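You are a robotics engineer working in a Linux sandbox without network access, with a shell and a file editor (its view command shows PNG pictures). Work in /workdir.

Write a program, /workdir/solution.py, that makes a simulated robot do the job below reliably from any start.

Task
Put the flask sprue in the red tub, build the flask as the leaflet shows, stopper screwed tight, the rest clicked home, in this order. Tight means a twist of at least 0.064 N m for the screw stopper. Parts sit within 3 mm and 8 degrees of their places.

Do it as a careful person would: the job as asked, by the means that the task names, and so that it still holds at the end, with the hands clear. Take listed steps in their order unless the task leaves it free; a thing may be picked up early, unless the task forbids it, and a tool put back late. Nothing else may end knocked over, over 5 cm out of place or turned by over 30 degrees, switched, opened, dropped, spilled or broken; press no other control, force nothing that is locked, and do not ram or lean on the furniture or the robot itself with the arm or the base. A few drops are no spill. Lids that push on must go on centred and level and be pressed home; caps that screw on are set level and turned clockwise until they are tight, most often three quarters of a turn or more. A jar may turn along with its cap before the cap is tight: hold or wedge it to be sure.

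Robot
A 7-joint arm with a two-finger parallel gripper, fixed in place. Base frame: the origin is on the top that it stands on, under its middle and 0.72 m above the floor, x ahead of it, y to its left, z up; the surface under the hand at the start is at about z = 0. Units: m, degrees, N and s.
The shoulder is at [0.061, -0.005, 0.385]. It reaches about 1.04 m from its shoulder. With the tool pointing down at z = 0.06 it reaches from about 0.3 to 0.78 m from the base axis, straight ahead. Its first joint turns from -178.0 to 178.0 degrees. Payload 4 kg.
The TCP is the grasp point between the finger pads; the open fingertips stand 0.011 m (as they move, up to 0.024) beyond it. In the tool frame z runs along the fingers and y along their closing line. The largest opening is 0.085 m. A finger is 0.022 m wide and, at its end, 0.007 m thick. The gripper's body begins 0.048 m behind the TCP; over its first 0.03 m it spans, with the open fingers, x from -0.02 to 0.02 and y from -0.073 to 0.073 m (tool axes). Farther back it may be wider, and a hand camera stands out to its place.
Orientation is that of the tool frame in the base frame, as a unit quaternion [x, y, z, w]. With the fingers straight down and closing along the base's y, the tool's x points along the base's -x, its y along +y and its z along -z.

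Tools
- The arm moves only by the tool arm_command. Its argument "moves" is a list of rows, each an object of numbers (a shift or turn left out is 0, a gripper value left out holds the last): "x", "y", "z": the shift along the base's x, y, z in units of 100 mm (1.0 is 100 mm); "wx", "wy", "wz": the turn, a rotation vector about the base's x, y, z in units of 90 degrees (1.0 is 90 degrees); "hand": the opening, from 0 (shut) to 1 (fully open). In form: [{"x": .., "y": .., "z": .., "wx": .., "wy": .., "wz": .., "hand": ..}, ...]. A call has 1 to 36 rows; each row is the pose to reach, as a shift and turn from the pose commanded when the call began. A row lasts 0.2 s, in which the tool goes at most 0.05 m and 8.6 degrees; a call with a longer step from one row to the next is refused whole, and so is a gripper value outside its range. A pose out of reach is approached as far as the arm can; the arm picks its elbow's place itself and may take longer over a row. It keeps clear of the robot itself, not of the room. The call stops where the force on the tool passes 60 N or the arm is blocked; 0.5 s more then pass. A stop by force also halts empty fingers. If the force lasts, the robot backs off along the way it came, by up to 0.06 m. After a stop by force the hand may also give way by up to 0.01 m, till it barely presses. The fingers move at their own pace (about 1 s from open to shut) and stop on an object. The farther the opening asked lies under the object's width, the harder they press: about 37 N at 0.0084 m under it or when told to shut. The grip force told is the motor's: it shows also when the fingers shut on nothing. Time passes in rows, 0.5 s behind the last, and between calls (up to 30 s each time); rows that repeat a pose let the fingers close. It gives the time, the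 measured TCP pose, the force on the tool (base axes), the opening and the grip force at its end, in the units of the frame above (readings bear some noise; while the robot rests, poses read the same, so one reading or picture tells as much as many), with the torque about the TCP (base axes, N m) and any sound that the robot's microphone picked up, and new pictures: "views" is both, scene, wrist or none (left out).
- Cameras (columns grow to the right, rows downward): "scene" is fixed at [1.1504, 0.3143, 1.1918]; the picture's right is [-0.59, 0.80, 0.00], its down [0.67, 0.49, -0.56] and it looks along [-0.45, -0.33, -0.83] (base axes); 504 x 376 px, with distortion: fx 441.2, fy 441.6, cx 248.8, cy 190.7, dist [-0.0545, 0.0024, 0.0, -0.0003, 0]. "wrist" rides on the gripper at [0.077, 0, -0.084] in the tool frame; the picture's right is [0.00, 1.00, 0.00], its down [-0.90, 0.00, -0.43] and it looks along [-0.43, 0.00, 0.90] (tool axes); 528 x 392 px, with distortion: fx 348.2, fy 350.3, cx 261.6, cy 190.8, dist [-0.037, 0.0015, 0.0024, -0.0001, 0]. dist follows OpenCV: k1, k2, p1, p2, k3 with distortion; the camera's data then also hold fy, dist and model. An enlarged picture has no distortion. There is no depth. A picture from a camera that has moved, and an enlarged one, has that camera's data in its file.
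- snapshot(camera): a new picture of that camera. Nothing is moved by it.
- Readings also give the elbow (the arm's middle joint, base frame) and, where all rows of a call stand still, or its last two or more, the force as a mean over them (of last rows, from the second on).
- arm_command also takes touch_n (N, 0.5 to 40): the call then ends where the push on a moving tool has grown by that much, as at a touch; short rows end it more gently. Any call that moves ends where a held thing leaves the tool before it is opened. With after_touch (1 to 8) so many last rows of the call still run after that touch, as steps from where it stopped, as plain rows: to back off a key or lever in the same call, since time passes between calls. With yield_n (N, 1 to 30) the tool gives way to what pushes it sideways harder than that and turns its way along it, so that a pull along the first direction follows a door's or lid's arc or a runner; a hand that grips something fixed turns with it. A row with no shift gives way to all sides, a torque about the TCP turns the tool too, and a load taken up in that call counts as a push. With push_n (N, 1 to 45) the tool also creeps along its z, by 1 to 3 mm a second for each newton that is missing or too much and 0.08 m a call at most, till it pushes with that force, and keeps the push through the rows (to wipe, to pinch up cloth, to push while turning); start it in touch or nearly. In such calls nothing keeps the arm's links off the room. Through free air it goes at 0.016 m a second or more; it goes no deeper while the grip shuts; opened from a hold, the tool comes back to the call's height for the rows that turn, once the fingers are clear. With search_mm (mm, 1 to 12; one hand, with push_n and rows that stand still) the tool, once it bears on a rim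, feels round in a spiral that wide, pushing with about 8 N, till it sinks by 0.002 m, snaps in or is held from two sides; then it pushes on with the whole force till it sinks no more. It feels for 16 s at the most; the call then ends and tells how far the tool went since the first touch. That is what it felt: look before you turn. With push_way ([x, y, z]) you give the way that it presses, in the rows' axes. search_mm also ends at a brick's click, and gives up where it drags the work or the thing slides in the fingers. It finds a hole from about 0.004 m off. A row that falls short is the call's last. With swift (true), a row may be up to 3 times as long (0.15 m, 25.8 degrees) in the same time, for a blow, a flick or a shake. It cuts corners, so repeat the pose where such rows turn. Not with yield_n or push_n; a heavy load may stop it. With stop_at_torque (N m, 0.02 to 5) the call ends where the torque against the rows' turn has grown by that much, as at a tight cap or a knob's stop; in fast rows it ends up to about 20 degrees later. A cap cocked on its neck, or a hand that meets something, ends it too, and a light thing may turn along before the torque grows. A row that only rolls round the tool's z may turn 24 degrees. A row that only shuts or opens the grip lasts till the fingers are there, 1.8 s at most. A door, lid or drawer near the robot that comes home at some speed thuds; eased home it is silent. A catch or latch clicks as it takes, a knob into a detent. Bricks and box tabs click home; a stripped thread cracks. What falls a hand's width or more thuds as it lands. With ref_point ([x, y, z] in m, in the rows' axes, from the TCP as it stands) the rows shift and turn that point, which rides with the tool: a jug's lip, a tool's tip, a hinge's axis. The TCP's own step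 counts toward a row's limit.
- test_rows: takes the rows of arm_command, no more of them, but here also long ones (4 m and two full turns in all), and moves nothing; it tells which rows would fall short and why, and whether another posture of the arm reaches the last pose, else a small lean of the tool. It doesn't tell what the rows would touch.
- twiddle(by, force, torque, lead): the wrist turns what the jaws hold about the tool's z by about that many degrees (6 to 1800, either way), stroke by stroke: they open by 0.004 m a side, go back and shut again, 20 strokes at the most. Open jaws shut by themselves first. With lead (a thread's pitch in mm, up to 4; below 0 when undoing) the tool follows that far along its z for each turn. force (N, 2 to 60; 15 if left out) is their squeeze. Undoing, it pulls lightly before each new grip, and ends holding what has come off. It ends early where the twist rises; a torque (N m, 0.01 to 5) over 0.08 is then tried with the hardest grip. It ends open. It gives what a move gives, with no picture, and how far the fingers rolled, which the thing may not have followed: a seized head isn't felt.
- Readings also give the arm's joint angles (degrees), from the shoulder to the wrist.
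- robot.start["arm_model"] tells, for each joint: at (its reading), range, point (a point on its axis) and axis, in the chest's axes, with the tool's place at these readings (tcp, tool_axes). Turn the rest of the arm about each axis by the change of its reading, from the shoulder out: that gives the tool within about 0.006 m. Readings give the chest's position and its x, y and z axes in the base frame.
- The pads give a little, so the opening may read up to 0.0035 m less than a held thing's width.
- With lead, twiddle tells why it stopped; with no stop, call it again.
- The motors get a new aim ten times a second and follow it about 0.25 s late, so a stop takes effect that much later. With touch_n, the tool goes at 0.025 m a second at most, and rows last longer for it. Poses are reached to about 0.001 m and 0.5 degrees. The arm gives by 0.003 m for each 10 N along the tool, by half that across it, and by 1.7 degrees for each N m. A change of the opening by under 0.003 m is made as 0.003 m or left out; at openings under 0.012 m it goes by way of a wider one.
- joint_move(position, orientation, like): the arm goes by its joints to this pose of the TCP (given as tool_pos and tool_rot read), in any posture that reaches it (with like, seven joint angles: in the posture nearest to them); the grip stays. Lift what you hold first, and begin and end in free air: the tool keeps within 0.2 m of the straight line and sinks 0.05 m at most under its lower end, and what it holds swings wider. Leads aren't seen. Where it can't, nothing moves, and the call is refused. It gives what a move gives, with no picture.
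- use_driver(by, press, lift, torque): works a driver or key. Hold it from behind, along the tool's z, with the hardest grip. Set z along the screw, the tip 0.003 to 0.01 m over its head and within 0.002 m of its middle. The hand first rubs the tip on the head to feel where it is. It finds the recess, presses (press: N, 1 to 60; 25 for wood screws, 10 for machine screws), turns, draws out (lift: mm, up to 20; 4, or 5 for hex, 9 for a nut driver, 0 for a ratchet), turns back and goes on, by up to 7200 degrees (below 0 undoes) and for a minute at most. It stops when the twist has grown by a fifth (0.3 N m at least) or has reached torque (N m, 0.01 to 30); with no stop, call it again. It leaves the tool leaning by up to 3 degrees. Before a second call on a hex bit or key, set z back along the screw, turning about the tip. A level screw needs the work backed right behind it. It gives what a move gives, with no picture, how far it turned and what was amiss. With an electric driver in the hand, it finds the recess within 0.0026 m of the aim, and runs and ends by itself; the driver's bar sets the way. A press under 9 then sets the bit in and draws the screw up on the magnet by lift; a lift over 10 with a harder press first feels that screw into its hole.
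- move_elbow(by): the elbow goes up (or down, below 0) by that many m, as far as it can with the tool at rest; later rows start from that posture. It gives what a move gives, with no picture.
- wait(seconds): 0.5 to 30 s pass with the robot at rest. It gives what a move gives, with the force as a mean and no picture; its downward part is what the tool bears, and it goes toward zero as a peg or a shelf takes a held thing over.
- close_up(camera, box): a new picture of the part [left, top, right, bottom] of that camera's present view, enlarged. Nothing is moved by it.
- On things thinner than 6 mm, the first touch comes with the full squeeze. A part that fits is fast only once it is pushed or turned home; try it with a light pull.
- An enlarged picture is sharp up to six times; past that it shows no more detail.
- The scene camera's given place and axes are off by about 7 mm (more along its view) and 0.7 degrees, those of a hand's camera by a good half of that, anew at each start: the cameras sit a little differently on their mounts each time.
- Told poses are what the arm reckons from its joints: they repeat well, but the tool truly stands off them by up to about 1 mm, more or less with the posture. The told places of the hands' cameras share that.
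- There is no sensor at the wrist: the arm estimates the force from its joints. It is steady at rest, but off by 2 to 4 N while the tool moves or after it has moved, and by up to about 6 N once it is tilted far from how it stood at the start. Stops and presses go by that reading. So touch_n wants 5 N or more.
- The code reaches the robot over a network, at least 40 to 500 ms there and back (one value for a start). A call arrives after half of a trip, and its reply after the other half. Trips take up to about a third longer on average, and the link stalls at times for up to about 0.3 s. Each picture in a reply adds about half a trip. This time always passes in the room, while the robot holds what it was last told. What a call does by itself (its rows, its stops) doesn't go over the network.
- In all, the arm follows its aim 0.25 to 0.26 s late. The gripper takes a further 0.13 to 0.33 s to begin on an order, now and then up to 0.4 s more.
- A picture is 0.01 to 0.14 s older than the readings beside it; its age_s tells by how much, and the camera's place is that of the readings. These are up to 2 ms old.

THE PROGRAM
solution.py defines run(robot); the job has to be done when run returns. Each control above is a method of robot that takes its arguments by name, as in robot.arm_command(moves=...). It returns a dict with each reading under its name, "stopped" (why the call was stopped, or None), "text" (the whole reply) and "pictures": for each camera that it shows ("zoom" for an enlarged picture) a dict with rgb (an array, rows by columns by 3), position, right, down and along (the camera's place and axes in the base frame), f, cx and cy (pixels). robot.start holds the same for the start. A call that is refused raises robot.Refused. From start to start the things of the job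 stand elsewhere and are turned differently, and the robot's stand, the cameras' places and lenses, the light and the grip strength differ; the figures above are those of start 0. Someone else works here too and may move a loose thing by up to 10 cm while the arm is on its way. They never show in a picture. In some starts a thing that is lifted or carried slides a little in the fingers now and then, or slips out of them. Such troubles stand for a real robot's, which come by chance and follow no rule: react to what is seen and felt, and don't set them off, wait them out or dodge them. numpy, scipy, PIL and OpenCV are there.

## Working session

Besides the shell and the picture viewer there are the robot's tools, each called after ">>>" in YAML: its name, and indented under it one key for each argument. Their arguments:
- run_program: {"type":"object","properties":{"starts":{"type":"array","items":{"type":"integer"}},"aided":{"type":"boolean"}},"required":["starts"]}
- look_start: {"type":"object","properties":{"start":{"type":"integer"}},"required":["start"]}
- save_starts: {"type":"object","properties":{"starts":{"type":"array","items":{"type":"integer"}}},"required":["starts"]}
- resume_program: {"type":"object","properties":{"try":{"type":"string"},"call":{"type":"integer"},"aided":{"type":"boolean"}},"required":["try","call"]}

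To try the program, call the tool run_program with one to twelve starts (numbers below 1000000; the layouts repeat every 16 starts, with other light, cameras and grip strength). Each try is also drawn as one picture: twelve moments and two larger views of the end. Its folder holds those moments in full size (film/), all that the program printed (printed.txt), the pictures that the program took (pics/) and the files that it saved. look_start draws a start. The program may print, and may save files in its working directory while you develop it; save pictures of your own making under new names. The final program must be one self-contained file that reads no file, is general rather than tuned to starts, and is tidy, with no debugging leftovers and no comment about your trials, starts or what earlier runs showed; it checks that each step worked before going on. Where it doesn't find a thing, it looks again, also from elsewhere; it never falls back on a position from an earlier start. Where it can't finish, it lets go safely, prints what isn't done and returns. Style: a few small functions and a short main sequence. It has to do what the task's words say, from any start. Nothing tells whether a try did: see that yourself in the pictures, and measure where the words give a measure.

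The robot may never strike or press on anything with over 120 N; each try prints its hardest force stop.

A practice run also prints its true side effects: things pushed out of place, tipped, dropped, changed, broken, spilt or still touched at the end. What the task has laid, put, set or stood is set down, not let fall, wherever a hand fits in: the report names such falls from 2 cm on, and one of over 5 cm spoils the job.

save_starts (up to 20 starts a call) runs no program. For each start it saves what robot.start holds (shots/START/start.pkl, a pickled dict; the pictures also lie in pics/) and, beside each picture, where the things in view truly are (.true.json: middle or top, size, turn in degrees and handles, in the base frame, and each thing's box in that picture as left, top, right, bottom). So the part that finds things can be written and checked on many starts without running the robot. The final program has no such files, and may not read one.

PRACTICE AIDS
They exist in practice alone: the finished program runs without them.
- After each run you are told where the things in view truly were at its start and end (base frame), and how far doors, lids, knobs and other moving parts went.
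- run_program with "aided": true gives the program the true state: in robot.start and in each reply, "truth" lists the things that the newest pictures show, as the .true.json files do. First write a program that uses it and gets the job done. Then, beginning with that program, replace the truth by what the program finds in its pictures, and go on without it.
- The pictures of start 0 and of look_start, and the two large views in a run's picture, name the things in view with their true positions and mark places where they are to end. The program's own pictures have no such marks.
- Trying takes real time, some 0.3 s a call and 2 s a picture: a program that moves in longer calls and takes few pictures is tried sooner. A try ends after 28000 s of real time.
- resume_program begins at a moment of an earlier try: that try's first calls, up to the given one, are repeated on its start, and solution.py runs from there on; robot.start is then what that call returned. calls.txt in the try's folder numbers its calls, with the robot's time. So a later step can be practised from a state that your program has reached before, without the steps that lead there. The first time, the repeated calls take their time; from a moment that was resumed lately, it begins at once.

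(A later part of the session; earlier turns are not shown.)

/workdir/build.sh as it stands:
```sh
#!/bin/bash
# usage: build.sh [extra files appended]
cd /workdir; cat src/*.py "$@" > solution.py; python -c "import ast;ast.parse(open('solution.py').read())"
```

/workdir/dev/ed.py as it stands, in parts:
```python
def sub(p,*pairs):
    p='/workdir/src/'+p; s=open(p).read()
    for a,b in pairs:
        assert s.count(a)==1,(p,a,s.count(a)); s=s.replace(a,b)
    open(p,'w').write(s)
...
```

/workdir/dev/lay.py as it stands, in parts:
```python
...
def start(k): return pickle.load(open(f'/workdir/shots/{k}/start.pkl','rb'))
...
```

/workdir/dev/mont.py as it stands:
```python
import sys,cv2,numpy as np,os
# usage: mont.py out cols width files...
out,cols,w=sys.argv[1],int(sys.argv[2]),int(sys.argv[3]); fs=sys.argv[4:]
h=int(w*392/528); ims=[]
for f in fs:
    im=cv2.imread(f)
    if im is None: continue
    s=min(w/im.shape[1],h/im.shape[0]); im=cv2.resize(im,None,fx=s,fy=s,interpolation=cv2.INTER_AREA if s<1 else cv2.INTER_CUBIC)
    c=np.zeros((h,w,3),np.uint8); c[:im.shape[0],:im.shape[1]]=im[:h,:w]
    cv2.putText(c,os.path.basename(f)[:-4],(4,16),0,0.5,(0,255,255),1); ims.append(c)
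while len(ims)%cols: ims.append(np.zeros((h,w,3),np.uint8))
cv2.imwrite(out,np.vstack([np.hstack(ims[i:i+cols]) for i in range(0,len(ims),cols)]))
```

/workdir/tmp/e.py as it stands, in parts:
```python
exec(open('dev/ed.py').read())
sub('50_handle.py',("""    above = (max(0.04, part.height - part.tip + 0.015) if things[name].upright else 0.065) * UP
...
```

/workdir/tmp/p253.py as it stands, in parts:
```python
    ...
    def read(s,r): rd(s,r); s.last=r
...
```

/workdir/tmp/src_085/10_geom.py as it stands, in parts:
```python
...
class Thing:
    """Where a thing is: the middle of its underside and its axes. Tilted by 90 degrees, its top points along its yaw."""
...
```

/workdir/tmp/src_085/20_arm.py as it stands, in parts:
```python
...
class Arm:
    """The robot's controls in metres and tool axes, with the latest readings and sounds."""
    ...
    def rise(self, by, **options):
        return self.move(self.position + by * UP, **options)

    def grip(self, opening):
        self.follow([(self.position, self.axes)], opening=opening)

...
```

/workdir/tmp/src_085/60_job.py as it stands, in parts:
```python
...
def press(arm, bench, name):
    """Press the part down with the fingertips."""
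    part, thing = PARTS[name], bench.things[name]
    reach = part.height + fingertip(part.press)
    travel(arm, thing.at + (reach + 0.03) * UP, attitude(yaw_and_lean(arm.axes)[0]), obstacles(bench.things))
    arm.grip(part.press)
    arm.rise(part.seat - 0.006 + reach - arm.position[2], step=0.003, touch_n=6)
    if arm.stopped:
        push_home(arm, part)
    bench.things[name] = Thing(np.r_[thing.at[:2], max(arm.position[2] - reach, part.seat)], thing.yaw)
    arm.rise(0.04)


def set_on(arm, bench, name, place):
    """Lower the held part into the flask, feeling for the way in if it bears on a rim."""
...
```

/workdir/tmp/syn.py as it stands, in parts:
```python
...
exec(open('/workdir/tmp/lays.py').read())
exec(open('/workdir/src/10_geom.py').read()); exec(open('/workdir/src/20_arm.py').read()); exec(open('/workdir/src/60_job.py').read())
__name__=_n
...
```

```bash
cd /workdir && cat src/40_see.py src/45_find.py
```

```text
# ---------------------------------------------------------------- pictures

CELL = 0.002
ROUND = np.array([heading(angle) for angle in range(0, 360, 20)])


class View:
    """A picture with its camera, whose mount is corrected by what the arm has measured."""

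    def __init__(self, picture, arm):
        self.picture, self.rgb, self.known = picture, picture["rgb"].astype(np.float32), {}
        self.tones = tones(cv2.GaussianBlur(self.rgb, (0, 0), 0.7))
        arm.wood = wood_tone(self.tones) if arm.wood is None else arm.wood
        self.tones -= arm.wood
        self.remount(arm.mount)
        self.free = np.ones(self.rgb.shape[:2], np.float32)
        for block in finger_blocks(arm.opening):
            corners = self.project(arm.position + block @ arm.axes.T)
            cv2.fillConvexPoly(self.free, cv2.convexHull(corners.astype(np.int32)), 0.0)

    def remount(self, mount):
        told = Rotation.from_matrix(np.column_stack([self.picture[key] for key in ("right", "down", "along")]))
        self.origin = self.picture["position"] + told.apply(mount[:3])
        self.axes = (told * Rotation.from_rotvec(mount[3:])).as_matrix()
        return self

    def project(self, points):
        seen = (points - self.origin) @ self.axes
        return seen[..., :2] / np.maximum(seen[..., 2:], 0.01) * self.picture["f"] + [self.picture["cx"], self.picture["cy"]]

    def on_level(self, pixels, height):
        rays = (pixels - [self.picture["cx"], self.picture["cy"]]) / self.picture["f"] @ self.axes[:, :2].T + self.axes[:, 2]
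        return self.origin + rays * (height - self.origin[2]) / rays[..., 2:]

    def likeness(self, colour):
        """For each pixel, from 0 to 1, how well it has this colour."""
        if colour not in self.known:
            low, high = np.float32(COLOURS[colour]).T
            off = np.maximum(np.maximum(low - self.tones, self.tones - high), 0) / np.float32([0.25, 0.05, 0.06])
            self.known[colour] = np.exp(-(off * off).sum(axis=2)) * self.free
        return self.known[colour]

    def sample(self, image, points):
        """The image's values at a two-dimensional array of points; zero outside the picture."""
        return cv2.remap(image, self.project(points).astype(np.float32), None, cv2.INTER_LINEAR)


def finger_blocks(opening):
    """The corners, in the tool frame, of blocks that cover the pads and their links."""
    half, tip = opening / 2, fingertip(opening)
    pad = [(0.011, half - 0.001, half + 0.009, tip), (0.012, half - 0.001, half + 0.0145, tip - 0.006),
           (0.012, half - 0.001, half + 0.0145, tip - 0.04)]
    link = [(0.012, half + 0.006, half + 0.018, tip - 0.018), (0.018, half + 0.004, half + 0.034, tip - 0.042),
            (0.02, 0.008, half + 0.04, -0.06)]
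    return [np.array([(x * deep, side * y, z) for deep, *ys, z in block for y in ys for x in (-1, 1)])
            for block in (pad, link) for side in (-1, 1)]


def tones(rgb):
    """Brightness, redness and blueness, as logarithms."""
    red, green, blue = np.moveaxis(np.log(rgb + 8.0), -1, 0)
    return np.stack([green, red - green, blue - green], axis=-1)


def wood_tone(picture):
    """The tones of the table in a picture of it: those of the warmest colour that fills much of its brighter half."""
    pixels = picture.reshape(-1, 3)
    bright = pixels[pixels[:, 0] > np.median(pixels[:, 0])]
    warm = np.array_split(bright[np.argsort(bright[:, 1] - bright[:, 2])], 5)[3]
    return np.median(pixels[(np.abs(pixels - np.median(warm, axis=0)) < [0.5, 0.06, 0.08]).all(axis=1)], axis=0)


def level_grid(low, high, height=0.0, cell=CELL):
    x, y = np.meshgrid(np.arange(low[0], high[0], cell), np.arange(low[1], high[1], cell))
    return np.stack([x, y, np.full_like(x, height)], axis=-1)


def hull(points):
    return cv2.convexHull(np.float32(points[:, :2]))


def inside(polygon, point):
    return cv2.pointPolygonTest(polygon, (float(point[0]), float(point[1])), True)


def find_table(views, spot, fixture):
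    """The outline of the wooden top round this spot, as far as the views show it; square with the fixture, if that is known."""
    grid = level_grid(spot - 0.9, spot + 0.9, cell=0.006)
    wood = np.max([view.sample(view.likeness("wood") * (view.tones[..., 0] > -0.35), grid) for view in views], axis=0)
    patches = cv2.connectedComponents(cv2.morphologyEx(np.uint8(wood > 0.8), cv2.MORPH_OPEN, np.ones((5, 5))))[1]
    large = np.flatnonzero(np.bincount(patches[(np.linalg.norm(grid - spot, axis=2) < 0.55) & (patches > 0)]) > 500)
    points = np.vstack([spot + 0.05 * ROUND, grid[np.isin(patches, large)]])
    if fixture:
        points = points @ fixture.axes
        points = np.array(list(itertools.product(*zip(points.min(axis=0), points.max(axis=0))))) @ fixture.axes.T
    return hull(points)


def next_station(table, views, blocks):
    """The pose, high up and well within the table's edges, that shows the most of what these views show least."""
    cells = np.array([cell for cell in level_grid((-1, -1), (1, 1), cell=0.04).reshape(-1, 3)
                      if inside(table, cell) > -0.1 and 0.15 < np.linalg.norm(cell) < 1.05])

    def shows(origin, axes):
        seen = (cells - origin) @ axes
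        across, down = np.abs(seen[:, 0] / seen[:, 2]), seen[:, 1] / seen[:, 2]
        return (across < 0.65) & (down > -0.5) & (down < np.where(across < 0.3, 0.5, 0.12))

    def merit(pose):
        eye = pose[0] + pose[1] @ CAMERA_AT
        again = any(np.linalg.norm(eye - view.origin) < 0.07 for view in views)
        return wanted @ shows(eye, pose[1] @ CAMERA_AXES) + 800 * min(inside(table, eye) - 0.17, 0.0) - 300 * again

    wanted = 0.25 ** sum(shows(view.origin, view.axes).astype(int) for view in views) * np.ones(len(cells))
    poses = [(SHOULDER * [1, 1, 0] + out * heading(swing) + 0.42 * UP, attitude(swing, lean))
             for out, lean in ((0.29, 0), (0.34, 10), (0.39, 15), (0.5, 20), (0.61, 20), (0.72, 25))
             for swing in range(-150, 151, 6)]
    return next(pose for pose in sorted(poses, key=merit, reverse=True) if room(*pose, 0.085, blocks) > 0.035)


# ---------------------------------------------------------------- fitting outlines

def outline(section, eye):
    """The visible creases and limbs of a turned part, as points and tangents in its own frame."""
    points, tangents, sides = [], [], np.roll(section, -1, axis=0) - section
    for (r, z), before, (wider, higher) in zip(section, np.roll(sides, 1, axis=0), sides):
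        outs = np.array([heading(angle) for angle in np.linspace(0, 360, int(3000 * r), endpoint=False)]).reshape(-1, 3)
        facing = [up * (outs @ eye - r) - out * (eye[2] - z) for out, up in (before, (wider, higher))]
        outs = outs[(facing[0] * facing[1] < 0) | (abs(wrap(bearing((wider, higher)) - bearing(before))) > 25)]
        points += list(r * outs + z * UP)
        tangents += list(np.cross(UP, outs))
        cosine = (r + wider / higher * (eye[2] - z)) / (np.hypot(*eye[:2]) + 1e-6) if r > 0 and higher > 0 else 1.0
        for side in (-1, 1) if abs(cosine) < 1 else ():
            out = heading(bearing(eye) + side * np.degrees(np.arccos(cosine)))
            for up in np.arange(0.001, higher, 0.002):
                points.append((r + wider / higher * up) * out + (z + up) * UP)
                tangents.append(UP + wider / higher * out)
    points, solid = np.array(points), np.zeros((1100, 300), np.uint8)
    solid = cv2.erode(cv2.fillPoly(solid, [np.int32(section * 5000 + [0, 5])], 1), np.ones((3, 3)))
    sight = (eye - points) / np.linalg.norm(eye - points, axis=1, keepdims=True)
    rays = points[:, None] + sight[:, None] * np.linspace(0.022, 0.46, 120)[:, None] ** 2
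    places = np.stack([np.hypot(rays[..., 0], rays[..., 1]), rays[..., 2] + 0.001], axis=-1) * 5000
    seen = ~cv2.remap(solid, places.astype(np.float32), None, cv2.INTER_NEAREST).any(axis=1)
    return points[seen], np.array(tangents)[seen]


def edge_scores(view, section, thing, twists, blur):
    """For each small twist (shift, turn) of the thing: how well its outline then lies on edges of the picture."""
    points, tangents = (local @ thing.axes.T for local in outline(section, (view.origin - thing.at) @ thing.axes))
    free = view.sample(view.free, (thing.at + points)[None])[0] > 0.99 if len(points) else []
    if sum(free) <= 0.25 * len(free):
        return np.zeros(len(twists))
    points, tangents = points[free], tangents[free]
    along = view.project(thing.at + points + 1e-4 * tangents) - view.project(thing.at + points)
    u, v = (along / np.linalg.norm(along, axis=1, keepdims=True)).T
    smooth = cv2.GaussianBlur(tones(view.rgb), (0, 0), blur) * np.float32([0.3, 0.45, 0.45]) * blur
    right, down = cv2.Sobel(smooth, -1, 1, 0), cv2.Sobel(smooth, -1, 0, 1)
    tensor = np.dstack([(right * right).sum(2), (right * down).sum(2), (down * down).sum(2)])
    arms = points - thing.axes[:, 2] * section[:, 1].max() / 2
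    moved = thing.at + points + twists[:, None, :3] + np.cross(twists[:, None, 3:], arms)
    contrast = np.sqrt(np.abs((view.sample(tensor, moved) * np.c_[v * v, -2 * u * v, u * u]).sum(axis=2)))
    return (contrast / (contrast + 0.12)).mean(axis=1)


def fit(views, section, thing, freedoms):
    """The pose, within these twists either way, at which the outline fits best, and how well it stands out."""
    pixel = np.linalg.norm(views[0].origin - thing.point(section[:, 1].max())) / views[0].picture["f"]
    freedoms, middle = np.array(freedoms, float), section[:, 1].max() / 2

    def scores(twists, blur):
        return np.mean([edge_scores(view, section, thing, twists, max(1.0, blur / pixel)) for view in views], axis=0)

    for steps, scale in ((7 if len(freedoms) < 3 else 4, 1.0), (3, 0.25), (2, 0.07), (2, 0.02)):
        twists = np.array(list(itertools.product(np.linspace(-scale, scale, 2 * steps + 1), repeat=len(freedoms)))) @ freedoms
        best = twists[np.argmax(scores(twists, 0.5 * np.abs(twists[:, :3]).max() / steps) - 1e-3 * np.linalg.norm(twists, axis=1))]
        thing = twisted(thing, middle, best)
    around = scores(np.array(shifts(*(size * heading(angle)
                                      for size in (0.0, 0.004, 0.007) for angle in range(0, 360, 45)))), 0.0003)
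    return thing, around[0] - around[8:].mean()


def twisted(thing, height, twist):
    """The thing after a small shift and a small turn about its axis's point at this height."""
    axes = Rotation.from_rotvec(twist[3:]).as_matrix() @ thing.axes
    return Thing(thing.point(height) + twist[:3] - height * axes[:, 2], axes=axes)


def shifts(*vectors):
    return [np.r_[vector, 0, 0, 0] for vector in vectors]


def turns(*vectors):
    return [np.r_[0, 0, 0, vector] for vector in vectors]


# ---------------------------------------------------------------- finding things

def square(half):
    return lambda ahead, left: np.maximum(np.abs(ahead), np.abs(left)) - half


def ring(inner, outer):
    return lambda ahead, left: np.maximum(np.hypot(ahead, left) - outer, inner - np.hypot(ahead, left))


def side_view(part):
    """The shape of a part that lies on its side."""
    rim = part.section[np.flatnonzero(part.section[:, 1] == 0)[-1]:np.argmax(part.section[:, 1]) + 1]
    return lambda ahead, left: np.maximum(np.abs(left) - np.interp(ahead + part.height / 2, rim[:, 1], rim[:, 0]),
                                          np.abs(ahead) - part.height / 2)


def leaflet_foot(ahead, left):
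    """The shape of the strip along the leaflet's lower edge; what lies behind it does not count."""
    return np.where(ahead > -0.03, np.maximum(ahead, np.abs(left) - 0.21), 1.0)


def matches(views, area, colour, level, shape, reach, yaws=(0.0,), count=1, margin=0.06, nearest=0.13):
    """The places (score, point, yaw) in the area and off the robot's stand where this shape, on this level, has the colour."""
    corners = area.reshape(-1, 2)
    grid = level_grid(corners.min(axis=0) - 0.2, corners.max(axis=0) + 0.2, level)
    sums = np.float32([0.0, 0.0, 0.002])
    for view in views:
        weight = np.float32((view.origin[2] - level) / np.linalg.norm(view.origin - grid, axis=2, keepdims=True)) ** 8
        glare = (view.tones[..., 0] > 0.2) & (view.likeness(colour) < 0.5) & (colour in ("red", "orange", "teal"))
        layers = np.dstack([view.likeness(colour), view.likeness("wood"), view.free]) * np.float32(1 - 0.9 * glare)[..., None]
        sums = sums + weight * view.sample(layers, grid)
    own, wood = sums[..., 0] / sums[..., 2], sums[..., 1] / sums[..., 2]
    reach, best, turned, found = np.ceil(reach / CELL + 6) * CELL, np.zeros_like(own), np.zeros_like(own), []
    for yaw in yaws:
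        local = level_grid((-reach, -reach), (reach + CELL / 2,) * 2) @ turn(UP, yaw)
        outside = shape(local[..., 0], local[..., 1])
        core, rim = (mask / mask.sum() for mask in (outside < -0.0005, (outside > 0.003) & (outside < 0.011)))
        score = cv2.filter2D(own, -1, core - 0.7 * rim) * (0.6 + 0.4 * cv2.filter2D(wood, -1, rim))
        best, turned = np.maximum(best, score), np.where(score > best, yaw, turned)
    while len(found) < count and best.max() > 0.1:
        cell = np.unravel_index(np.argmax(best), best.shape)
        if inside(area, grid[cell]) > -margin and np.linalg.norm(grid[cell]) > nearest:
            found.append((float(best[cell]), grid[cell] * [1, 1, 0], float(turned[cell])))
        best[np.linalg.norm(grid - grid[cell], axis=2) < 0.025] = -1.0
    return found


FITTINGS = {
    "fixture": dict(colour="black", level=0.006, shape=square(0.065), reach=0.093, yaws=range(0, 90, 3), margin=-0.06, nearest=0.3),
    "tub": dict(colour="red", level=0.03, shape=square(0.056), reach=0.08, yaws=range(0, 90, 5), margin=0.12),
    "leaflet": dict(colour="paper", level=0.004, shape=leaflet_foot, reach=0.215, yaws=range(0, 360, 3), margin=-0.03),
}


def find_fittings(views, area, names):
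    """The fixture, the tub and the leaflet, as far as the pictures show them."""
    return {name: Thing(at, yaw) for name in names for score, at, yaw in matches(views, area, **FITTINGS[name]) if score > 0.3}


def silhouette_score(views, part, thing):
    """How much more of the part's colour there is inside its silhouette than just round it."""
    skin = thing.at + (part.section[:, None, :1] * ROUND + part.section[:, None, 1:] * UP).reshape(-1, 3) @ thing.axes.T
    own, shown = np.zeros(3), np.ones(3)
    for view in views:
        rim = np.int32(hull(view.project(skin)).round())
        (left, top), (right, bottom) = np.maximum([rim.min(axis=(0, 1)) - 8, rim.max(axis=(0, 1)) + 8], 0)
        zones = np.zeros_like(view.free[top:bottom, left:right], np.uint8)
        if zones.size:
            cv2.fillConvexPoly(cv2.polylines(zones, [rim - [left, top]], True, 1, 10), rim - [left, top], 2)
            own += np.bincount(zones.ravel(), view.likeness(part.colour)[top:bottom, left:right].ravel(), 3)
            shown += np.bincount(zones.ravel(), view.free[top:bottom, left:right].ravel(), 3)
    return (own / shown) @ [0, -1, 1]


def slide_to_silhouette(views, part, thing):
    """Slide and turn the thing over the table while its silhouette fits better; returns (score, thing)."""
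    best = silhouette_score(views, part, thing), thing
    for step in part.radius * np.array([0.5, 0.5, 0.25, 0.25, 0.12, 0.12, 0.06]):
        tries = [twisted(best[1], part.height / 2, sign * twist) for twist in on_table(part, best[1], step) for sign in (1, -1)]
        best = max([best, *((silhouette_score(views, part, other), other) for other in tries)], key=lambda pair: pair[0])
    return best


def sightings(views, area, name, fallen, expected=()):
    """The likeliest places of a part, by its colour and then by its outline, as (score, name, thing, eye that saw it best).

    A hollow part that is upside down shows most edges of the upright one too, so that pose gets a head start.
    A place over the area's edge is never more than doubtful.
    """
    part = PARTS[name]
    widest = part.section[part.section[:, 0] > 0.8 * part.radius]
    outer, level = widest[np.argmax(widest[:, 1])]
    places = matches(views, area, part.colour, level, ring(part.section[:, 0].min() if part.aside else -1.0, outer), outer, count=3)
    guesses, found = [(score, Thing(at)) for score, at, _ in places], []
    if fallen and any(part.rests):
        lying = matches(views, area, part.colour, part.radius, side_view(part), np.hypot(part.radius, part.height / 2),
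                        range(0, 360, 5), count=3 if part.height > 0.06 else 1)
        lying = [(score, at, yaw + by) for score, at, yaw in lying for by in range(0, 360, 60 if part.height < 0.06 else 180)]
        guesses = [slide_to_silhouette(views, part, resting(part, at, Thing(at, yaw, tilt, 61.0).axes))
                   for tilt in part.rests for _, at, yaw in (lying if tilt % 180 else places)]
    for score, thing in guesses + [(silhouette_score(views, part, thing), thing) for thing in expected]:
        top = thing.point(part.height)[None, None]
        near = sorted((view for view in views if view.sample(view.free, top)[0, 0] > 0.5),
                      key=lambda view: np.linalg.norm(view.origin - top))
        fits = [(*fit([view], part.section, thing, on_table(part, thing, 0.008)), view.origin) for view in near[:2]]
        if fits:
            thing, sharp, eye = max(fits, key=lambda entry: entry[1])
            score += 2 * sharp + 0.13 * (thing.axes[2, 2] < -0.7)
            found.append((score if inside(area, thing.point(part.height / 2)) > -0.005 else min(score, 0.41), name, thing, eye))
    return found


def on_table(part, thing, by):
    """The freedoms of a part that rests on a level surface."""
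    return shifts([by, 0, 0], [0, by, 0]) + (turns([0, 0, by / (0.01 + part.height / 2)]) if thing.lying else [])


FLAT = {"fixture": ("black", "steel"), "foot": ("teal", "mint")}      # a fallen part of another colour can be seen on these


def enter(seen, things, least=0.4):
    """Enter each missing part among the things, at its likeliest place that is neither taken nor hidden; returns their scores."""
    scores = {}
    for score, name, thing, eye in sorted(seen, key=lambda entry: -entry[0]):
        if score > least and name not in things:
            middle = thing.point(PARTS[name].height / 2)
            sight = np.c_[np.vstack([middle * [1, 1, 0], np.linspace(middle, eye, 40)]), np.full(41, -0.004)]
            if gap(sight, obstacles(things, but=[other for other in FLAT if PARTS[name].colour not in FLAT[other]])) > 0:
                things[name], scores[name] = thing, score
    return scores


def find_handle(views, shell):
    """The yaw at which a narrow bar of the shell's colour stands out from it, and how clearly."""
    yaws = np.arange(0.0, 360.0, 0.5)
    ahead, left = (np.array([heading(yaw + by) for yaw in yaws])[:, None] for by in (0, 90))
    bar = shell.at + 0.134 * UP + ahead * np.linspace(0.056, 0.078, 10)[:, None]
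    scores = 0.0
    for view in views:
        colour = np.maximum(view.likeness("mint"), view.likeness("teal"))
        own, *beside = (np.mean([view.sample(colour, bar + by * left).mean(axis=1) for by in offsets], axis=0)
                        for offsets in (np.linspace(-0.007, 0.007, 8), np.linspace(0.008, 0.012, 4),
                                        np.linspace(-0.012, -0.008, 4)))
        scores += np.maximum(own - np.maximum(*beside), 0)
    near = np.abs(wrap(yaws - yaws[np.argmax(scores)])) < 8
    return bearing(np.maximum(scores[near] - scores.max() / 2, 0) @ ahead[near, 0]), scores.max()


# ---------------------------------------------------------------- calibration

def bolts(x, y, yaw):
    return np.array([[x, y, 0.0093] + 0.0752 * heading(yaw + corner) for corner in (45, 135, 225, 315)])


def bright_spots(view):
    """The middles of the bright spots that are as large and as round as a bolt's head."""
    grey, scale = cv2.GaussianBlur(view.rgb.min(axis=2), (0, 0), 0.7), view.picture["f"] / view.origin[2]
    window = np.ones((int(0.016 * scale) | 1,) * 2)
    top, ground = cv2.dilate(grey, window), cv2.morphologyEx(grey, cv2.MORPH_OPEN, window)
    _, _, boxes, middles = cv2.connectedComponentsWithStats(np.uint8((grey > (top + ground) / 2) & (top > 1.5 * ground + 10)))
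    return [middle for (_, _, wide, high, size), middle in zip(boxes, middles)
            if 25e-6 < size / scale ** 2 < 130e-6 and max(wide, high) < 1.5 * min(wide, high) and size > 0.55 * wide * high]


def calibrate(arm, fixture):
    """Measure the fixture and the camera's mount together, from the four bolts as seen from five poses."""
    seen, swing = [], bearing(fixture.at - SHOULDER)
    travel(arm, fixture.at + 0.06 * heading(swing - 90) + 0.31 * UP, attitude(swing - 90), obstacles({}))
    fixture = find_fittings([arm.look()], hull(fixture.at + 0.14 * ROUND), ["fixture"]).get("fixture", fixture)
    for aside, height, yaw in ((0.06, 0.31, -90), (0, 0.2, -90), (0, 0.2, 0), (0, 0.2, 90), (-0.06, 0.31, 90)):
        travel(arm, fixture.at + aside * heading(swing + 90) + height * UP, attitude(swing + yaw), obstacles({}))
        view = arm.look(fixture.at, 0.19)
        seen += [(view, number, spot) for spot in bright_spots(view)
                 for number, bolt in enumerate(bolts(*fixture.at[:2], fixture.yaw))
                 if np.linalg.norm(view.on_level(spot, bolt[2]) - bolt) < 0.02]

    def misses(guess):
        pixels = [view.remount(guess[3:]).project(bolts(*guess[:3])[number]) - spot for view, number, spot in seen]
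        return np.r_[np.ravel(pixels), guess[3:6] / 0.013, guess[6:] / 0.023]

    guess = np.r_[fixture.at[:2], fixture.yaw, arm.mount]
    for loss in ("soft_l1", "cauchy"):
        guess = least_squares(misses, guess, x_scale=[1e-3, 1e-3, 0.1] + [1e-3] * 6, loss=loss).x
    if (np.abs(misses(guess)[:-6].reshape(-1, 2)).max(axis=1, initial=0) < 1.5).sum() < 9:
        raise Trouble("the fixture's bolts were not seen")
    arm.mount = guess[3:]
    return Thing(np.r_[guess[:2], 0.0], guess[2])
```

```bash
cd /workdir && cat > tmp/p253b.py <<'EOF'


def run(robot):
    print('start', {k: robot.start.get(k) for k in ('t','tool_pos','wrist_force','grip_width','finger_force','stopped','text')})
    robot.start['pictures']={'wrist':None}
    arm=Arm(robot)
    def st(tag):
        r=robot.snapshot(camera='scene')
        print(tag,r['t'],np.round(arm.position*1e3,1),arm.opening,[(t['name'][-6:], t['centre'], t['tilt']) for t in r['truth'] if any(k in t['name'] for k in('shell','foot','gasket'))],arm.heard,arm.stopped)
    st('at'); robot.snapshot(camera='wrist')
    arm.rise(0.04); st('up'); robot.snapshot(camera='wrist')
EOF
./build.sh tmp/p253b.py
```

```text
(no output)
```

>>> resume_program:
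  try: "085_start253"
  call: 570
  aided: true

```text
start 253: the program crashed; ended at 1099 s after 1 calls; force stops 0; side effects: none; picture: runs/088_start253/film.png
truly, at the start (base frame, m): flask sprue middle [0.402, -0.177, 0.216], turned 165.0 degrees; flask foot middle [0.594, 0.056, 0.01], turned 74.0 degrees; liner cushion middle [0.466, -0.024, 0.01], turned 95.0 degrees; steel liner middle [0.905, -0.34, 0.085], turned 174.0 degrees; rubber collar middle [0.771, -0.139, 0.005], turned -66.0 degrees; tea strainer middle [0.943, -0.014, 0.019], turned 125.0 degrees; inner cup middle [0.303, 0.047, 0.015], turned -159.0 degrees; small flask shell middle [0.385, -0.173, 0.098], turned 165.0 degrees; neck gasket middle [0.524, -0.219, 0.004], turned 52.0 degrees; screw stopper middle [0.691, -0.058, 0.013], turned -33.0 degrees; pouring button middle [0.545, -0.057, 0.008], turned -121.0 degrees; flask cup middle [0.362, -0.041, 0.026], turned -175.0 degrees
truly, at the end (base frame, m): flask sprue middle [0.23, -0.192, 0.036], turned 132.0 degrees; red tub top [0.231, -0.195, 0.004], turned 180.0 degrees; flask foot middle [0.606, -0.141, 0.02], turned 59.0 degrees; tea strainer middle [0.591, -0.139, 0.184], turned 115.0 degrees; inner cup middle [0.303, 0.047, 0.015], turned -159.0 degrees; small flask shell middle [0.58, -0.14, 0.114], turned -179.0 degrees; neck gasket middle [0.589, -0.139, 0.207], turned 70.0 degrees; screw stopper middle [0.691, -0.058, 0.013], turned -33.0 degrees; pouring button middle [0.545, -0.057, 0.008], turned -121.0 degrees; flask cup middle [0.362, -0.041, 0.026], turned -175.0 degrees; leaflet middle [0.588, -0.375, 0.133], turned -178.0 degrees; red tub middle [0.231, -0.195, 0.023], turned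 180.0 degrees
start {'t': 1098.6, 'tool_pos': [0.6005, -0.1396, 0.2629], 'wrist_force': [0.8, 0.5, -0.4], 'grip_width': 0.0207, 'finger_force': 0.2, 'stopped': None, 'text': "t: 1098.6\ntool_pos: [0.6005, -0.1396, 0.2629]\ntool_rot: [0.991, -0.131, 0.004, 0.001]\nwrist_force: [0.8, 0.5, -0.4]\ntorque: [-0.01, -0.14, -0.15]\ngrip_width: 0.0207\nfinger_force: 0.2\njoint angles: [-14.4, 40.1, 0.4, 75.1, -0.3, 64.2, -0.3]\nelbow: [0.3209, -0.0721, 0.7071]\njoints allow a turn about the tool's z of: [210.0, -210.0]\nchest position: [-0.0001, -0.0001, 0.3849]\nchest axes: [[1.0, 0.0, 0.0], [0.0, 1.0, 0.0], [0.0, 0.0, 1.0]]"}
Traceback (most recent call last):
  File "solution.py", line 1571, in run
    st('at'); robot.snapshot(camera='wrist')
    ~~^^^^^^
  File "solution.py", line 1570, in st
    print(tag,r['t'],np.round(arm.position*1e3,1),arm.opening,[(t['name'][-6:], t['centre'], t['tilt']) for t in r['truth'] if any(k in t['name'] for k in('shell','foot','gasket'))],arm.heard,arm.stopped)
              ~^^^^^
KeyError: 't'
```

```bash
cd /workdir && cat > tmp/p253b.py <<'EOF'


def run(robot):
    print('start', {k: robot.start.get(k) for k in ('t','tool_pos','wrist_force','grip_width','finger_force','stopped')}, robot.start['text'][-300:])
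    r=robot.snapshot(camera='scene')
    print([(t['name'][-6:], t['centre'], t['tilt']) for t in r['truth'] if any(k in t['name'] for k in('shell','foot','gasket'))])
    robot.close_up(camera='wrist', box=[160,200,370,380])
EOF
./build.sh tmp/p253b.py
```

```text
(no output)
```

>>> resume_program:
  try: "085_start253"
  call: 568
  aided: true

```text
start 253: the program ran to its end; ended at 1096 s after 2 calls; force stops 0; side effects: fl strainer is still touched; fl gasket is still touched; picture: runs/089_start253/film.png
truly, at the start (base frame, m): flask sprue middle [0.402, -0.177, 0.216], turned 165.0 degrees; flask foot middle [0.594, 0.056, 0.01], turned 74.0 degrees; liner cushion middle [0.466, -0.024, 0.01], turned 95.0 degrees; steel liner middle [0.905, -0.34, 0.085], turned 174.0 degrees; rubber collar middle [0.771, -0.139, 0.005], turned -66.0 degrees; tea strainer middle [0.943, -0.014, 0.019], turned 125.0 degrees; inner cup middle [0.303, 0.047, 0.015], turned -159.0 degrees; small flask shell middle [0.385, -0.173, 0.098], turned 165.0 degrees; neck gasket middle [0.524, -0.219, 0.004], turned 52.0 degrees; screw stopper middle [0.691, -0.058, 0.013], turned -33.0 degrees; pouring button middle [0.545, -0.057, 0.008], turned -121.0 degrees; flask cup middle [0.362, -0.041, 0.026], turned -175.0 degrees
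truly, at the end (base frame, m): flask sprue middle [0.23, -0.192, 0.036], turned 132.0 degrees; red tub top [0.231, -0.195, 0.004], turned 180.0 degrees; flask foot middle [0.601, -0.141, 0.017], turned 58.0 degrees; tea strainer middle [0.6, -0.147, 0.181], turned 112.0 degrees; inner cup middle [0.303, 0.047, 0.015], turned -159.0 degrees; small flask shell middle [0.583, -0.144, 0.113], turned 180.0 degrees; neck gasket middle [0.6, -0.147, 0.205], turned 69.0 degrees; screw stopper middle [0.691, -0.058, 0.013], turned -33.0 degrees; pouring button middle [0.545, -0.057, 0.008], turned -121.0 degrees; flask cup middle [0.362, -0.041, 0.026], turned -175.0 degrees; leaflet middle [0.588, -0.375, 0.133], turned -178.0 degrees; red tub middle [0.231, -0.195, 0.023], turned 180.0 degrees
start {'t': 1094.6, 'tool_pos': [0.6033, -0.1379, 0.2311], 'wrist_force': [-6.4, 2.4, 28.8], 'grip_width': 0.0129, 'finger_force': 0.5, 'stopped': None} 9
finger_force: 0.5
joint angles: [-15.0, 42.5, -0.2, 77.1, -0.9, 59.9, 0.3]
elbow: [0.333, -0.0789, 0.6949]
joints allow a turn about the tool's z of: [210.0, -210.0]
chest position: [-0.0003, -0.0001, 0.3849]
chest axes: [[1.0, 0.0, 0.0006], [0.0, 1.0, -0.0001], [-0.0006, 0.0001, 1.0]]
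heard: snap
[('k foot', [0.601, -0.14, 0.016], 0), (' shell', [0.584, -0.14, 0.112], 0), ('gasket', [0.601, -0.14, 0.203], 0)]
```

>>> resume_program:
  try: "085_start253"
  call: 569
  aided: true

```text
start 253: the program ran to its end; ended at 1098 s after 2 calls; force stops 0; side effects: fl gasket is still touched; picture: runs/090_start253/film.png
truly, at the start (base frame, m): flask sprue middle [0.402, -0.177, 0.216], turned 165.0 degrees; flask foot middle [0.594, 0.056, 0.01], turned 74.0 degrees; liner cushion middle [0.466, -0.024, 0.01], turned 95.0 degrees; steel liner middle [0.905, -0.34, 0.085], turned 174.0 degrees; rubber collar middle [0.771, -0.139, 0.005], turned -66.0 degrees; tea strainer middle [0.943, -0.014, 0.019], turned 125.0 degrees; inner cup middle [0.303, 0.047, 0.015], turned -159.0 degrees; small flask shell middle [0.385, -0.173, 0.098], turned 165.0 degrees; neck gasket middle [0.524, -0.219, 0.004], turned 52.0 degrees; screw stopper middle [0.691, -0.058, 0.013], turned -33.0 degrees; pouring button middle [0.545, -0.057, 0.008], turned -121.0 degrees; flask cup middle [0.362, -0.041, 0.026], turned -175.0 degrees
truly, at the end (base frame, m): flask sprue middle [0.23, -0.192, 0.036], turned 132.0 degrees; red tub top [0.231, -0.195, 0.004], turned 180.0 degrees; flask foot middle [0.6, -0.141, 0.016], turned 58.0 degrees; tea strainer middle [0.6, -0.14, 0.18], turned 112.0 degrees; inner cup middle [0.303, 0.047, 0.015], turned -159.0 degrees; small flask shell middle [0.583, -0.141, 0.112], turned -180.0 degrees; neck gasket middle [0.6, -0.141, 0.203], turned 69.0 degrees; screw stopper middle [0.691, -0.058, 0.013], turned -33.0 degrees; pouring button middle [0.545, -0.057, 0.008], turned -121.0 degrees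; flask cup middle [0.362, -0.041, 0.026], turned -175.0 degrees; leaflet middle [0.588, -0.375, 0.133], turned -178.0 degrees; red tub middle [0.231, -0.195, 0.023], turned 180.0 degrees
start {'t': 1096.5, 'tool_pos': [0.6008, -0.1398, 0.2253], 'wrist_force': [-2.5, -0.1, 2.2], 'grip_width': 0.0215, 'finger_force': 0.0, 'stopped': None} ]
grip_width: 0.0215
finger_force: 0.0
joint angles: [-14.4, 42.6, 0.4, 77.9, -0.3, 58.9, -0.2]
elbow: [0.335, -0.0759, 0.6939]
joints allow a turn about the tool's z of: [210.0, -210.0]
chest position: [-0.0001, -0.0001, 0.3849]
chest axes: [[1.0, 0.0, 0.0001], [0.0, 1.0, 0.0], [-0.0001, 0.0, 1.0]]
[('k foot', [0.6, -0.141, 0.016], 0), (' shell', [0.583, -0.141, 0.112], 0), ('gasket', [0.6, -0.141, 0.203], 0)]
```

```bash
cd /workdir && python3 - <<'EOF'
exec(open('dev/ed.py').read())
sub('60_job.py',
('''    """Press the part down with the fingertips."""
''','''    """Press the part down with the fingertips. A hard push can force them into its bore, so they leave it shut."""
'''),
('''    bench.things[name] = Thing(np.r_[thing.at[:2], max(arm.position[2] - reach, part.seat)], thing.yaw)
    arm.rise(0.04)
''','''    bench.things[name] = Thing(np.r_[thing.at[:2], max(arm.position[2] - reach, part.seat)], thing.yaw)
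    if part.snap and part.press:
        arm.grip(0.0)
    arm.rise(0.04)
'''))
EOF
cat > tmp/p253b.py <<'EOF'


def run(robot):
    robot.start['pictures']={'wrist':None}
    arm=Arm(robot)
    def st(tag):
        r=robot.snapshot(camera='scene')
        print(tag,np.round(arm.position*1e3,1),arm.opening,[(t['name'][-6:], t['centre'], t['tilt']) for t in r['truth'] if any(k in t['name'] for k in('shell','foot','gasket'))],arm.heard,arm.stopped)
    arm.grip(0.0); st('shut')
    arm.rise(0.04); st('up'); robot.wait(seconds=1); st('later')
EOF
./build.sh tmp/p253b.py
```

```text
(no output)
```

>>> resume_program:
  try: "085_start253"
  call: 569
  aided: true

```text
start 253: the program ran to its end; ended at 1103 s after 6 calls; force stops 0; side effects: none; picture: runs/091_start253/film.png
truly, at the start (base frame, m): flask sprue middle [0.402, -0.177, 0.216], turned 165.0 degrees; flask foot middle [0.594, 0.056, 0.01], turned 74.0 degrees; liner cushion middle [0.466, -0.024, 0.01], turned 95.0 degrees; steel liner middle [0.905, -0.34, 0.085], turned 174.0 degrees; rubber collar middle [0.771, -0.139, 0.005], turned -66.0 degrees; tea strainer middle [0.943, -0.014, 0.019], turned 125.0 degrees; inner cup middle [0.303, 0.047, 0.015], turned -159.0 degrees; small flask shell middle [0.385, -0.173, 0.098], turned 165.0 degrees; neck gasket middle [0.524, -0.219, 0.004], turned 52.0 degrees; screw stopper middle [0.691, -0.058, 0.013], turned -33.0 degrees; pouring button middle [0.545, -0.057, 0.008], turned -121.0 degrees; flask cup middle [0.362, -0.041, 0.026], turned -175.0 degrees
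truly, at the end (base frame, m): flask sprue middle [0.23, -0.192, 0.036], turned 132.0 degrees; red tub top [0.231, -0.195, 0.004], turned 180.0 degrees; flask foot middle [0.6, -0.141, 0.016], turned 58.0 degrees; tea strainer middle [0.6, -0.14, 0.18], turned 113.0 degrees; inner cup middle [0.303, 0.047, 0.015], turned -159.0 degrees; small flask shell middle [0.583, -0.141, 0.112], turned -180.0 degrees; neck gasket middle [0.6, -0.141, 0.203], turned 69.0 degrees; screw stopper middle [0.691, -0.058, 0.013], turned -33.0 degrees; pouring button middle [0.545, -0.057, 0.008], turned -121.0 degrees; flask cup middle [0.362, -0.041, 0.026], turned -175.0 degrees; leaflet middle [0.588, -0.375, 0.133], turned -178.0 degrees; red tub middle [0.231, -0.195, 0.023], turned 180.0 degrees
shut [ 600.9 -139.9  223.8] 0.0 [('k foot', [0.6, -0.141, 0.016], 0), (' shell', [0.583, -0.141, 0.112], 0), ('gasket', [0.6, -0.141, 0.203], 0)] [] None
up [ 600.4 -139.4  263.9] 0.0 [('k foot', [0.6, -0.141, 0.016], 0), (' shell', [0.583, -0.141, 0.112], 0), ('gasket', [0.6, -0.141, 0.203], 0)] [] None
later [ 600.4 -139.4  263.9] 0.0 [('k foot', [0.6, -0.141, 0.016], 0), (' shell', [0.583, -0.141, 0.112], 0), ('gasket', [0.6, -0.141, 0.203], 0)] [] None
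```

```bash
cd /workdir && ./build.sh && cat tmp/plain.py && python3 tmp/plain.py '085_*' && python3 dev/mont.py tmp/m.png 6 300 $(cat tmp/pp.txt)
```

```text
# surveys in plain runs: time and the pictures just before each
import json,glob,os,sys,numpy as np
out=[]
for R in sorted(glob.glob('/workdir/runs/'+sys.argv[1])):
    fs=sorted(glob.glob(R+'/pics/*_zoom.json'),key=lambda f:int(os.path.basename(f).split('_')[0])); cl=[l.split() for l in open(R+'/calls.txt') if 'close_up' in l]
    js=[json.load(open(f)) for f in fs]; hi=[j['position'][2]>0.49 and j['f']<420 for j in js]
    starts=[i for i in range(17,len(js)-4) if all(hi[i:i+5]) and not any(hi[i-1:i])]
    print(os.path.basename(R),cl[-1][1],[(cl[i][0],cl[i][1]) for i in starts])
    for i in starts:
        for k in (i-2,i-1):
            p=f'/workdir/tmp/pp/{os.path.basename(R)[9:]}_{cl[k][0]}.png'; os.makedirs('/workdir/tmp/pp',exist_ok=True); os.system(f'cp {fs[k][:-5]}.png {p}'); out.append(p)
open('/workdir/tmp/pp.txt','w').write(' '.join(out))
085_start242 1426.0 [('346', '563.0')]
085_start243 1325.3 [('301', '494.8')]
085_start244 1500.0 []
085_start245 1632.1 []
085_start246 1545.9 []
085_start247 1626.4 [('686', '1329.2')]
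085_start248 1505.9 [('286', '467.0')]
085_start249 1609.0 [('105', '171.2'), ('401', '658.9')]
085_start250 1424.6 []
085_start251 1657.8 [('357', '609.3'), ('498', '847.6')]
085_start252 1704.2 []
085_start253 2420.9 [('127', '247.6'), ('414', '792.2'), ('586', '1135.9'), ('639', '1224.5'), ('725', '1414.9'), ('877', '1751.6'), ('1037', '2094.1')]
```

View /workdir/tmp/m.png

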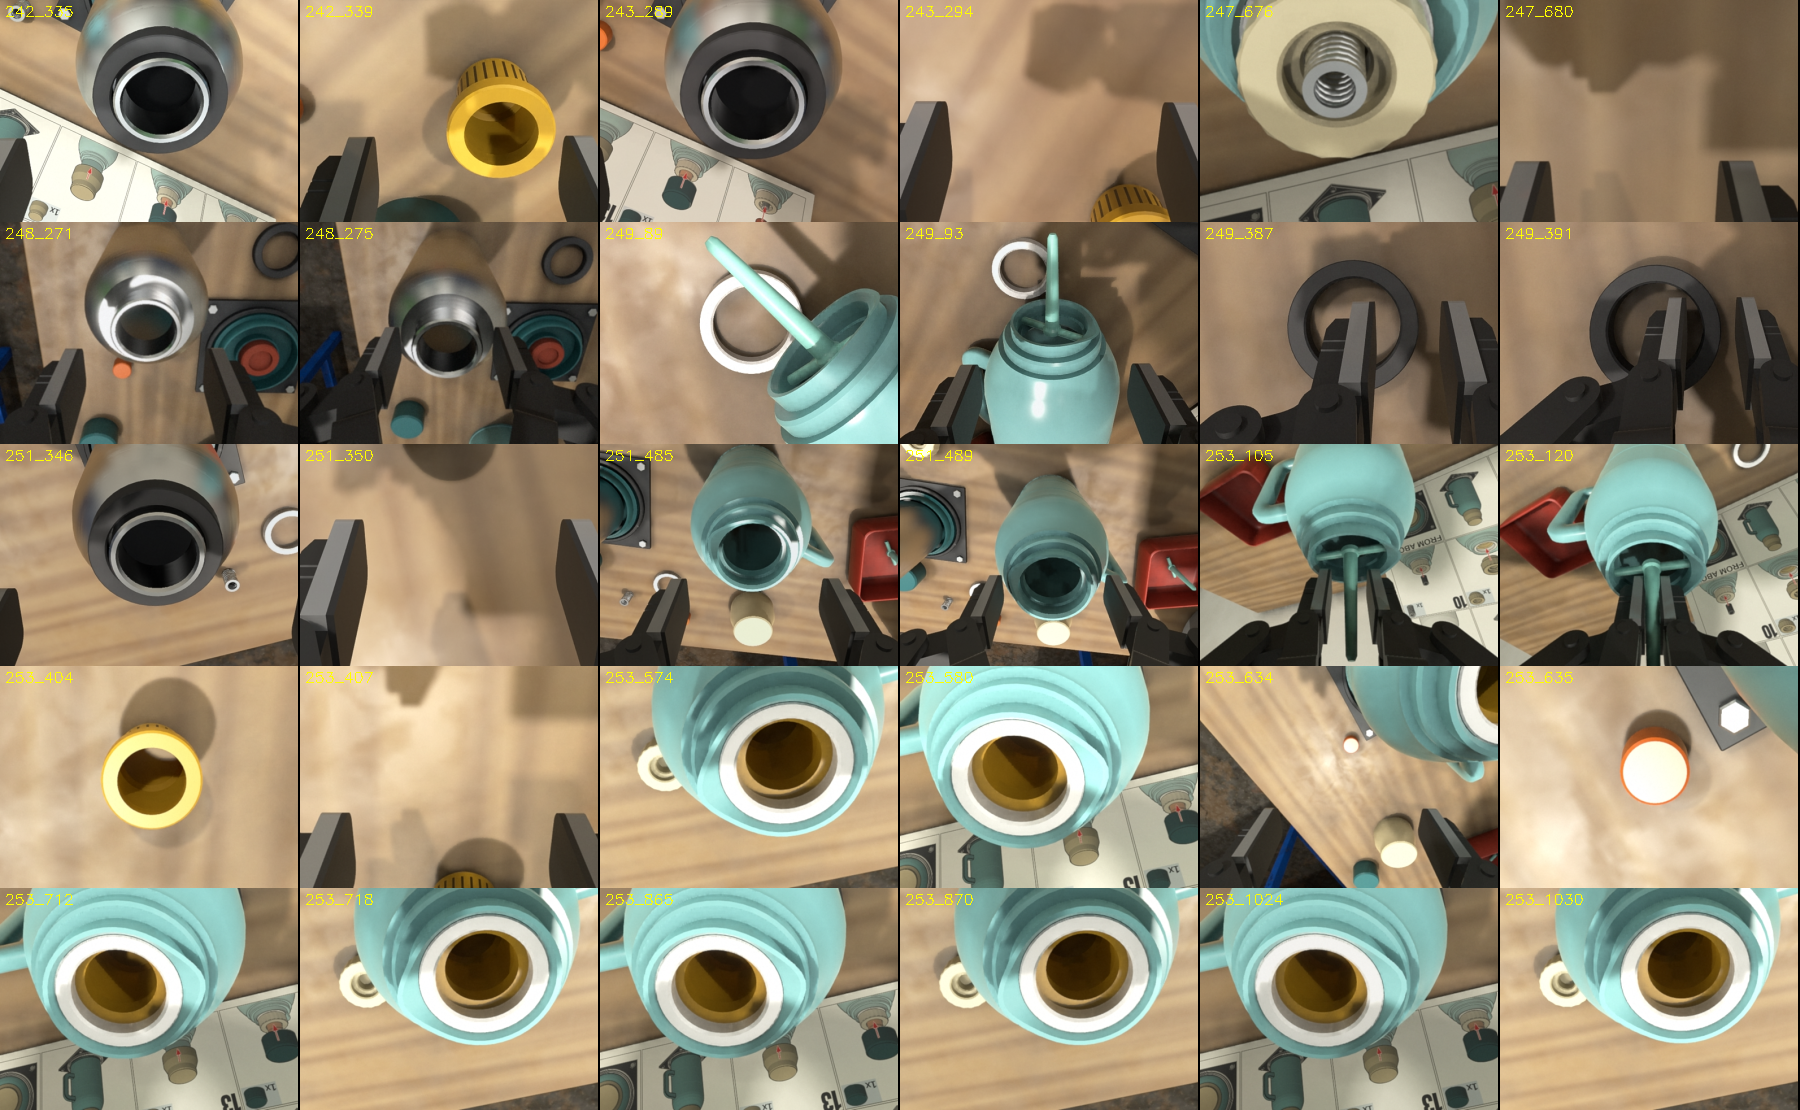

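```bash
cd /workdir && for s in "248 273 290" "249 389 405" "251 487 502"; do set -- $s; echo == $1; sed -n "$2,$3p" runs/085_start$1/calls.txt | tr '\n' ';'; echo; done; cat > tmp/after.py <<'EOF'
import sys,glob,os
out=[]
for spec in sys.argv[1:]:
    run,a,b=spec.split(':'); R='/workdir/runs/'+run
    fs=sorted(glob.glob(R+'/pics/*_zoom.png'),key=lambda f:int(os.path.basename(f).split('_')[0])); cl=[l.split() for l in open(R+'/calls.txt') if 'close_up' in l]
    for f,c in zip(fs,cl):
        if int(a)<=int(c[0])<=int(b):
            p=f'/workdir/tmp/pp/{run[9:]}_{c[0]}.png'; os.system(f'cp {f} {p}'); out.append(p)
open('/workdir/tmp/pp.txt','w').write(' '.join(out)); print(len(out))
EOF
python3 tmp/after.py 085_start248:310:345 085_start249:425:460 085_start251:525:565 && python3 dev/mont.py tmp/m.png 8 230 $(cat tmp/pp.txt)
```

```text
== 248
273 451.1 s arm_command;274 453.2 s arm_command;275 453.3 s close_up;276 454.4 s arm_command;277 455.7 s arm_command;278 457.1 s arm_command;279 457.6 s arm_command;280 458.8 s arm_command;281 459.8 s arm_command;282 461.4 s arm_command;283 463.5 s joint_move;284 465.4 s joint_move;285 466.9 s arm_command;286 467.0 s close_up;287 467.8 s arm_command;288 470.1 s joint_move;289 471.1 s arm_command;290 471.1 s close_up;
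== 249
389 642.1 s arm_command;390 644.3 s arm_command;391 644.4 s close_up;392 645.3 s arm_command;393 646.5 s arm_command;394 647.8 s arm_command;395 648.9 s arm_command;396 650.0 s arm_command;397 652.5 s arm_command;398 655.1 s joint_move;399 657.2 s joint_move;400 658.9 s arm_command;401 658.9 s close_up;402 659.8 s arm_command;403 663.2 s joint_move;404 664.9 s arm_command;405 665.0 s close_up;
== 251
487 833.9 s arm_command;488 835.8 s arm_command;489 835.9 s close_up;490 836.9 s arm_command;491 838.7 s arm_command;492 840.0 s arm_command;493 841.0 s arm_command;494 842.0 s arm_command;495 843.4 s arm_command;496 846.6 s joint_move;497 847.6 s arm_command;498 847.6 s close_up;499 848.5 s arm_command;500 851.1 s joint_move;501 852.1 s arm_command;502 852.2 s close_up;
26
```

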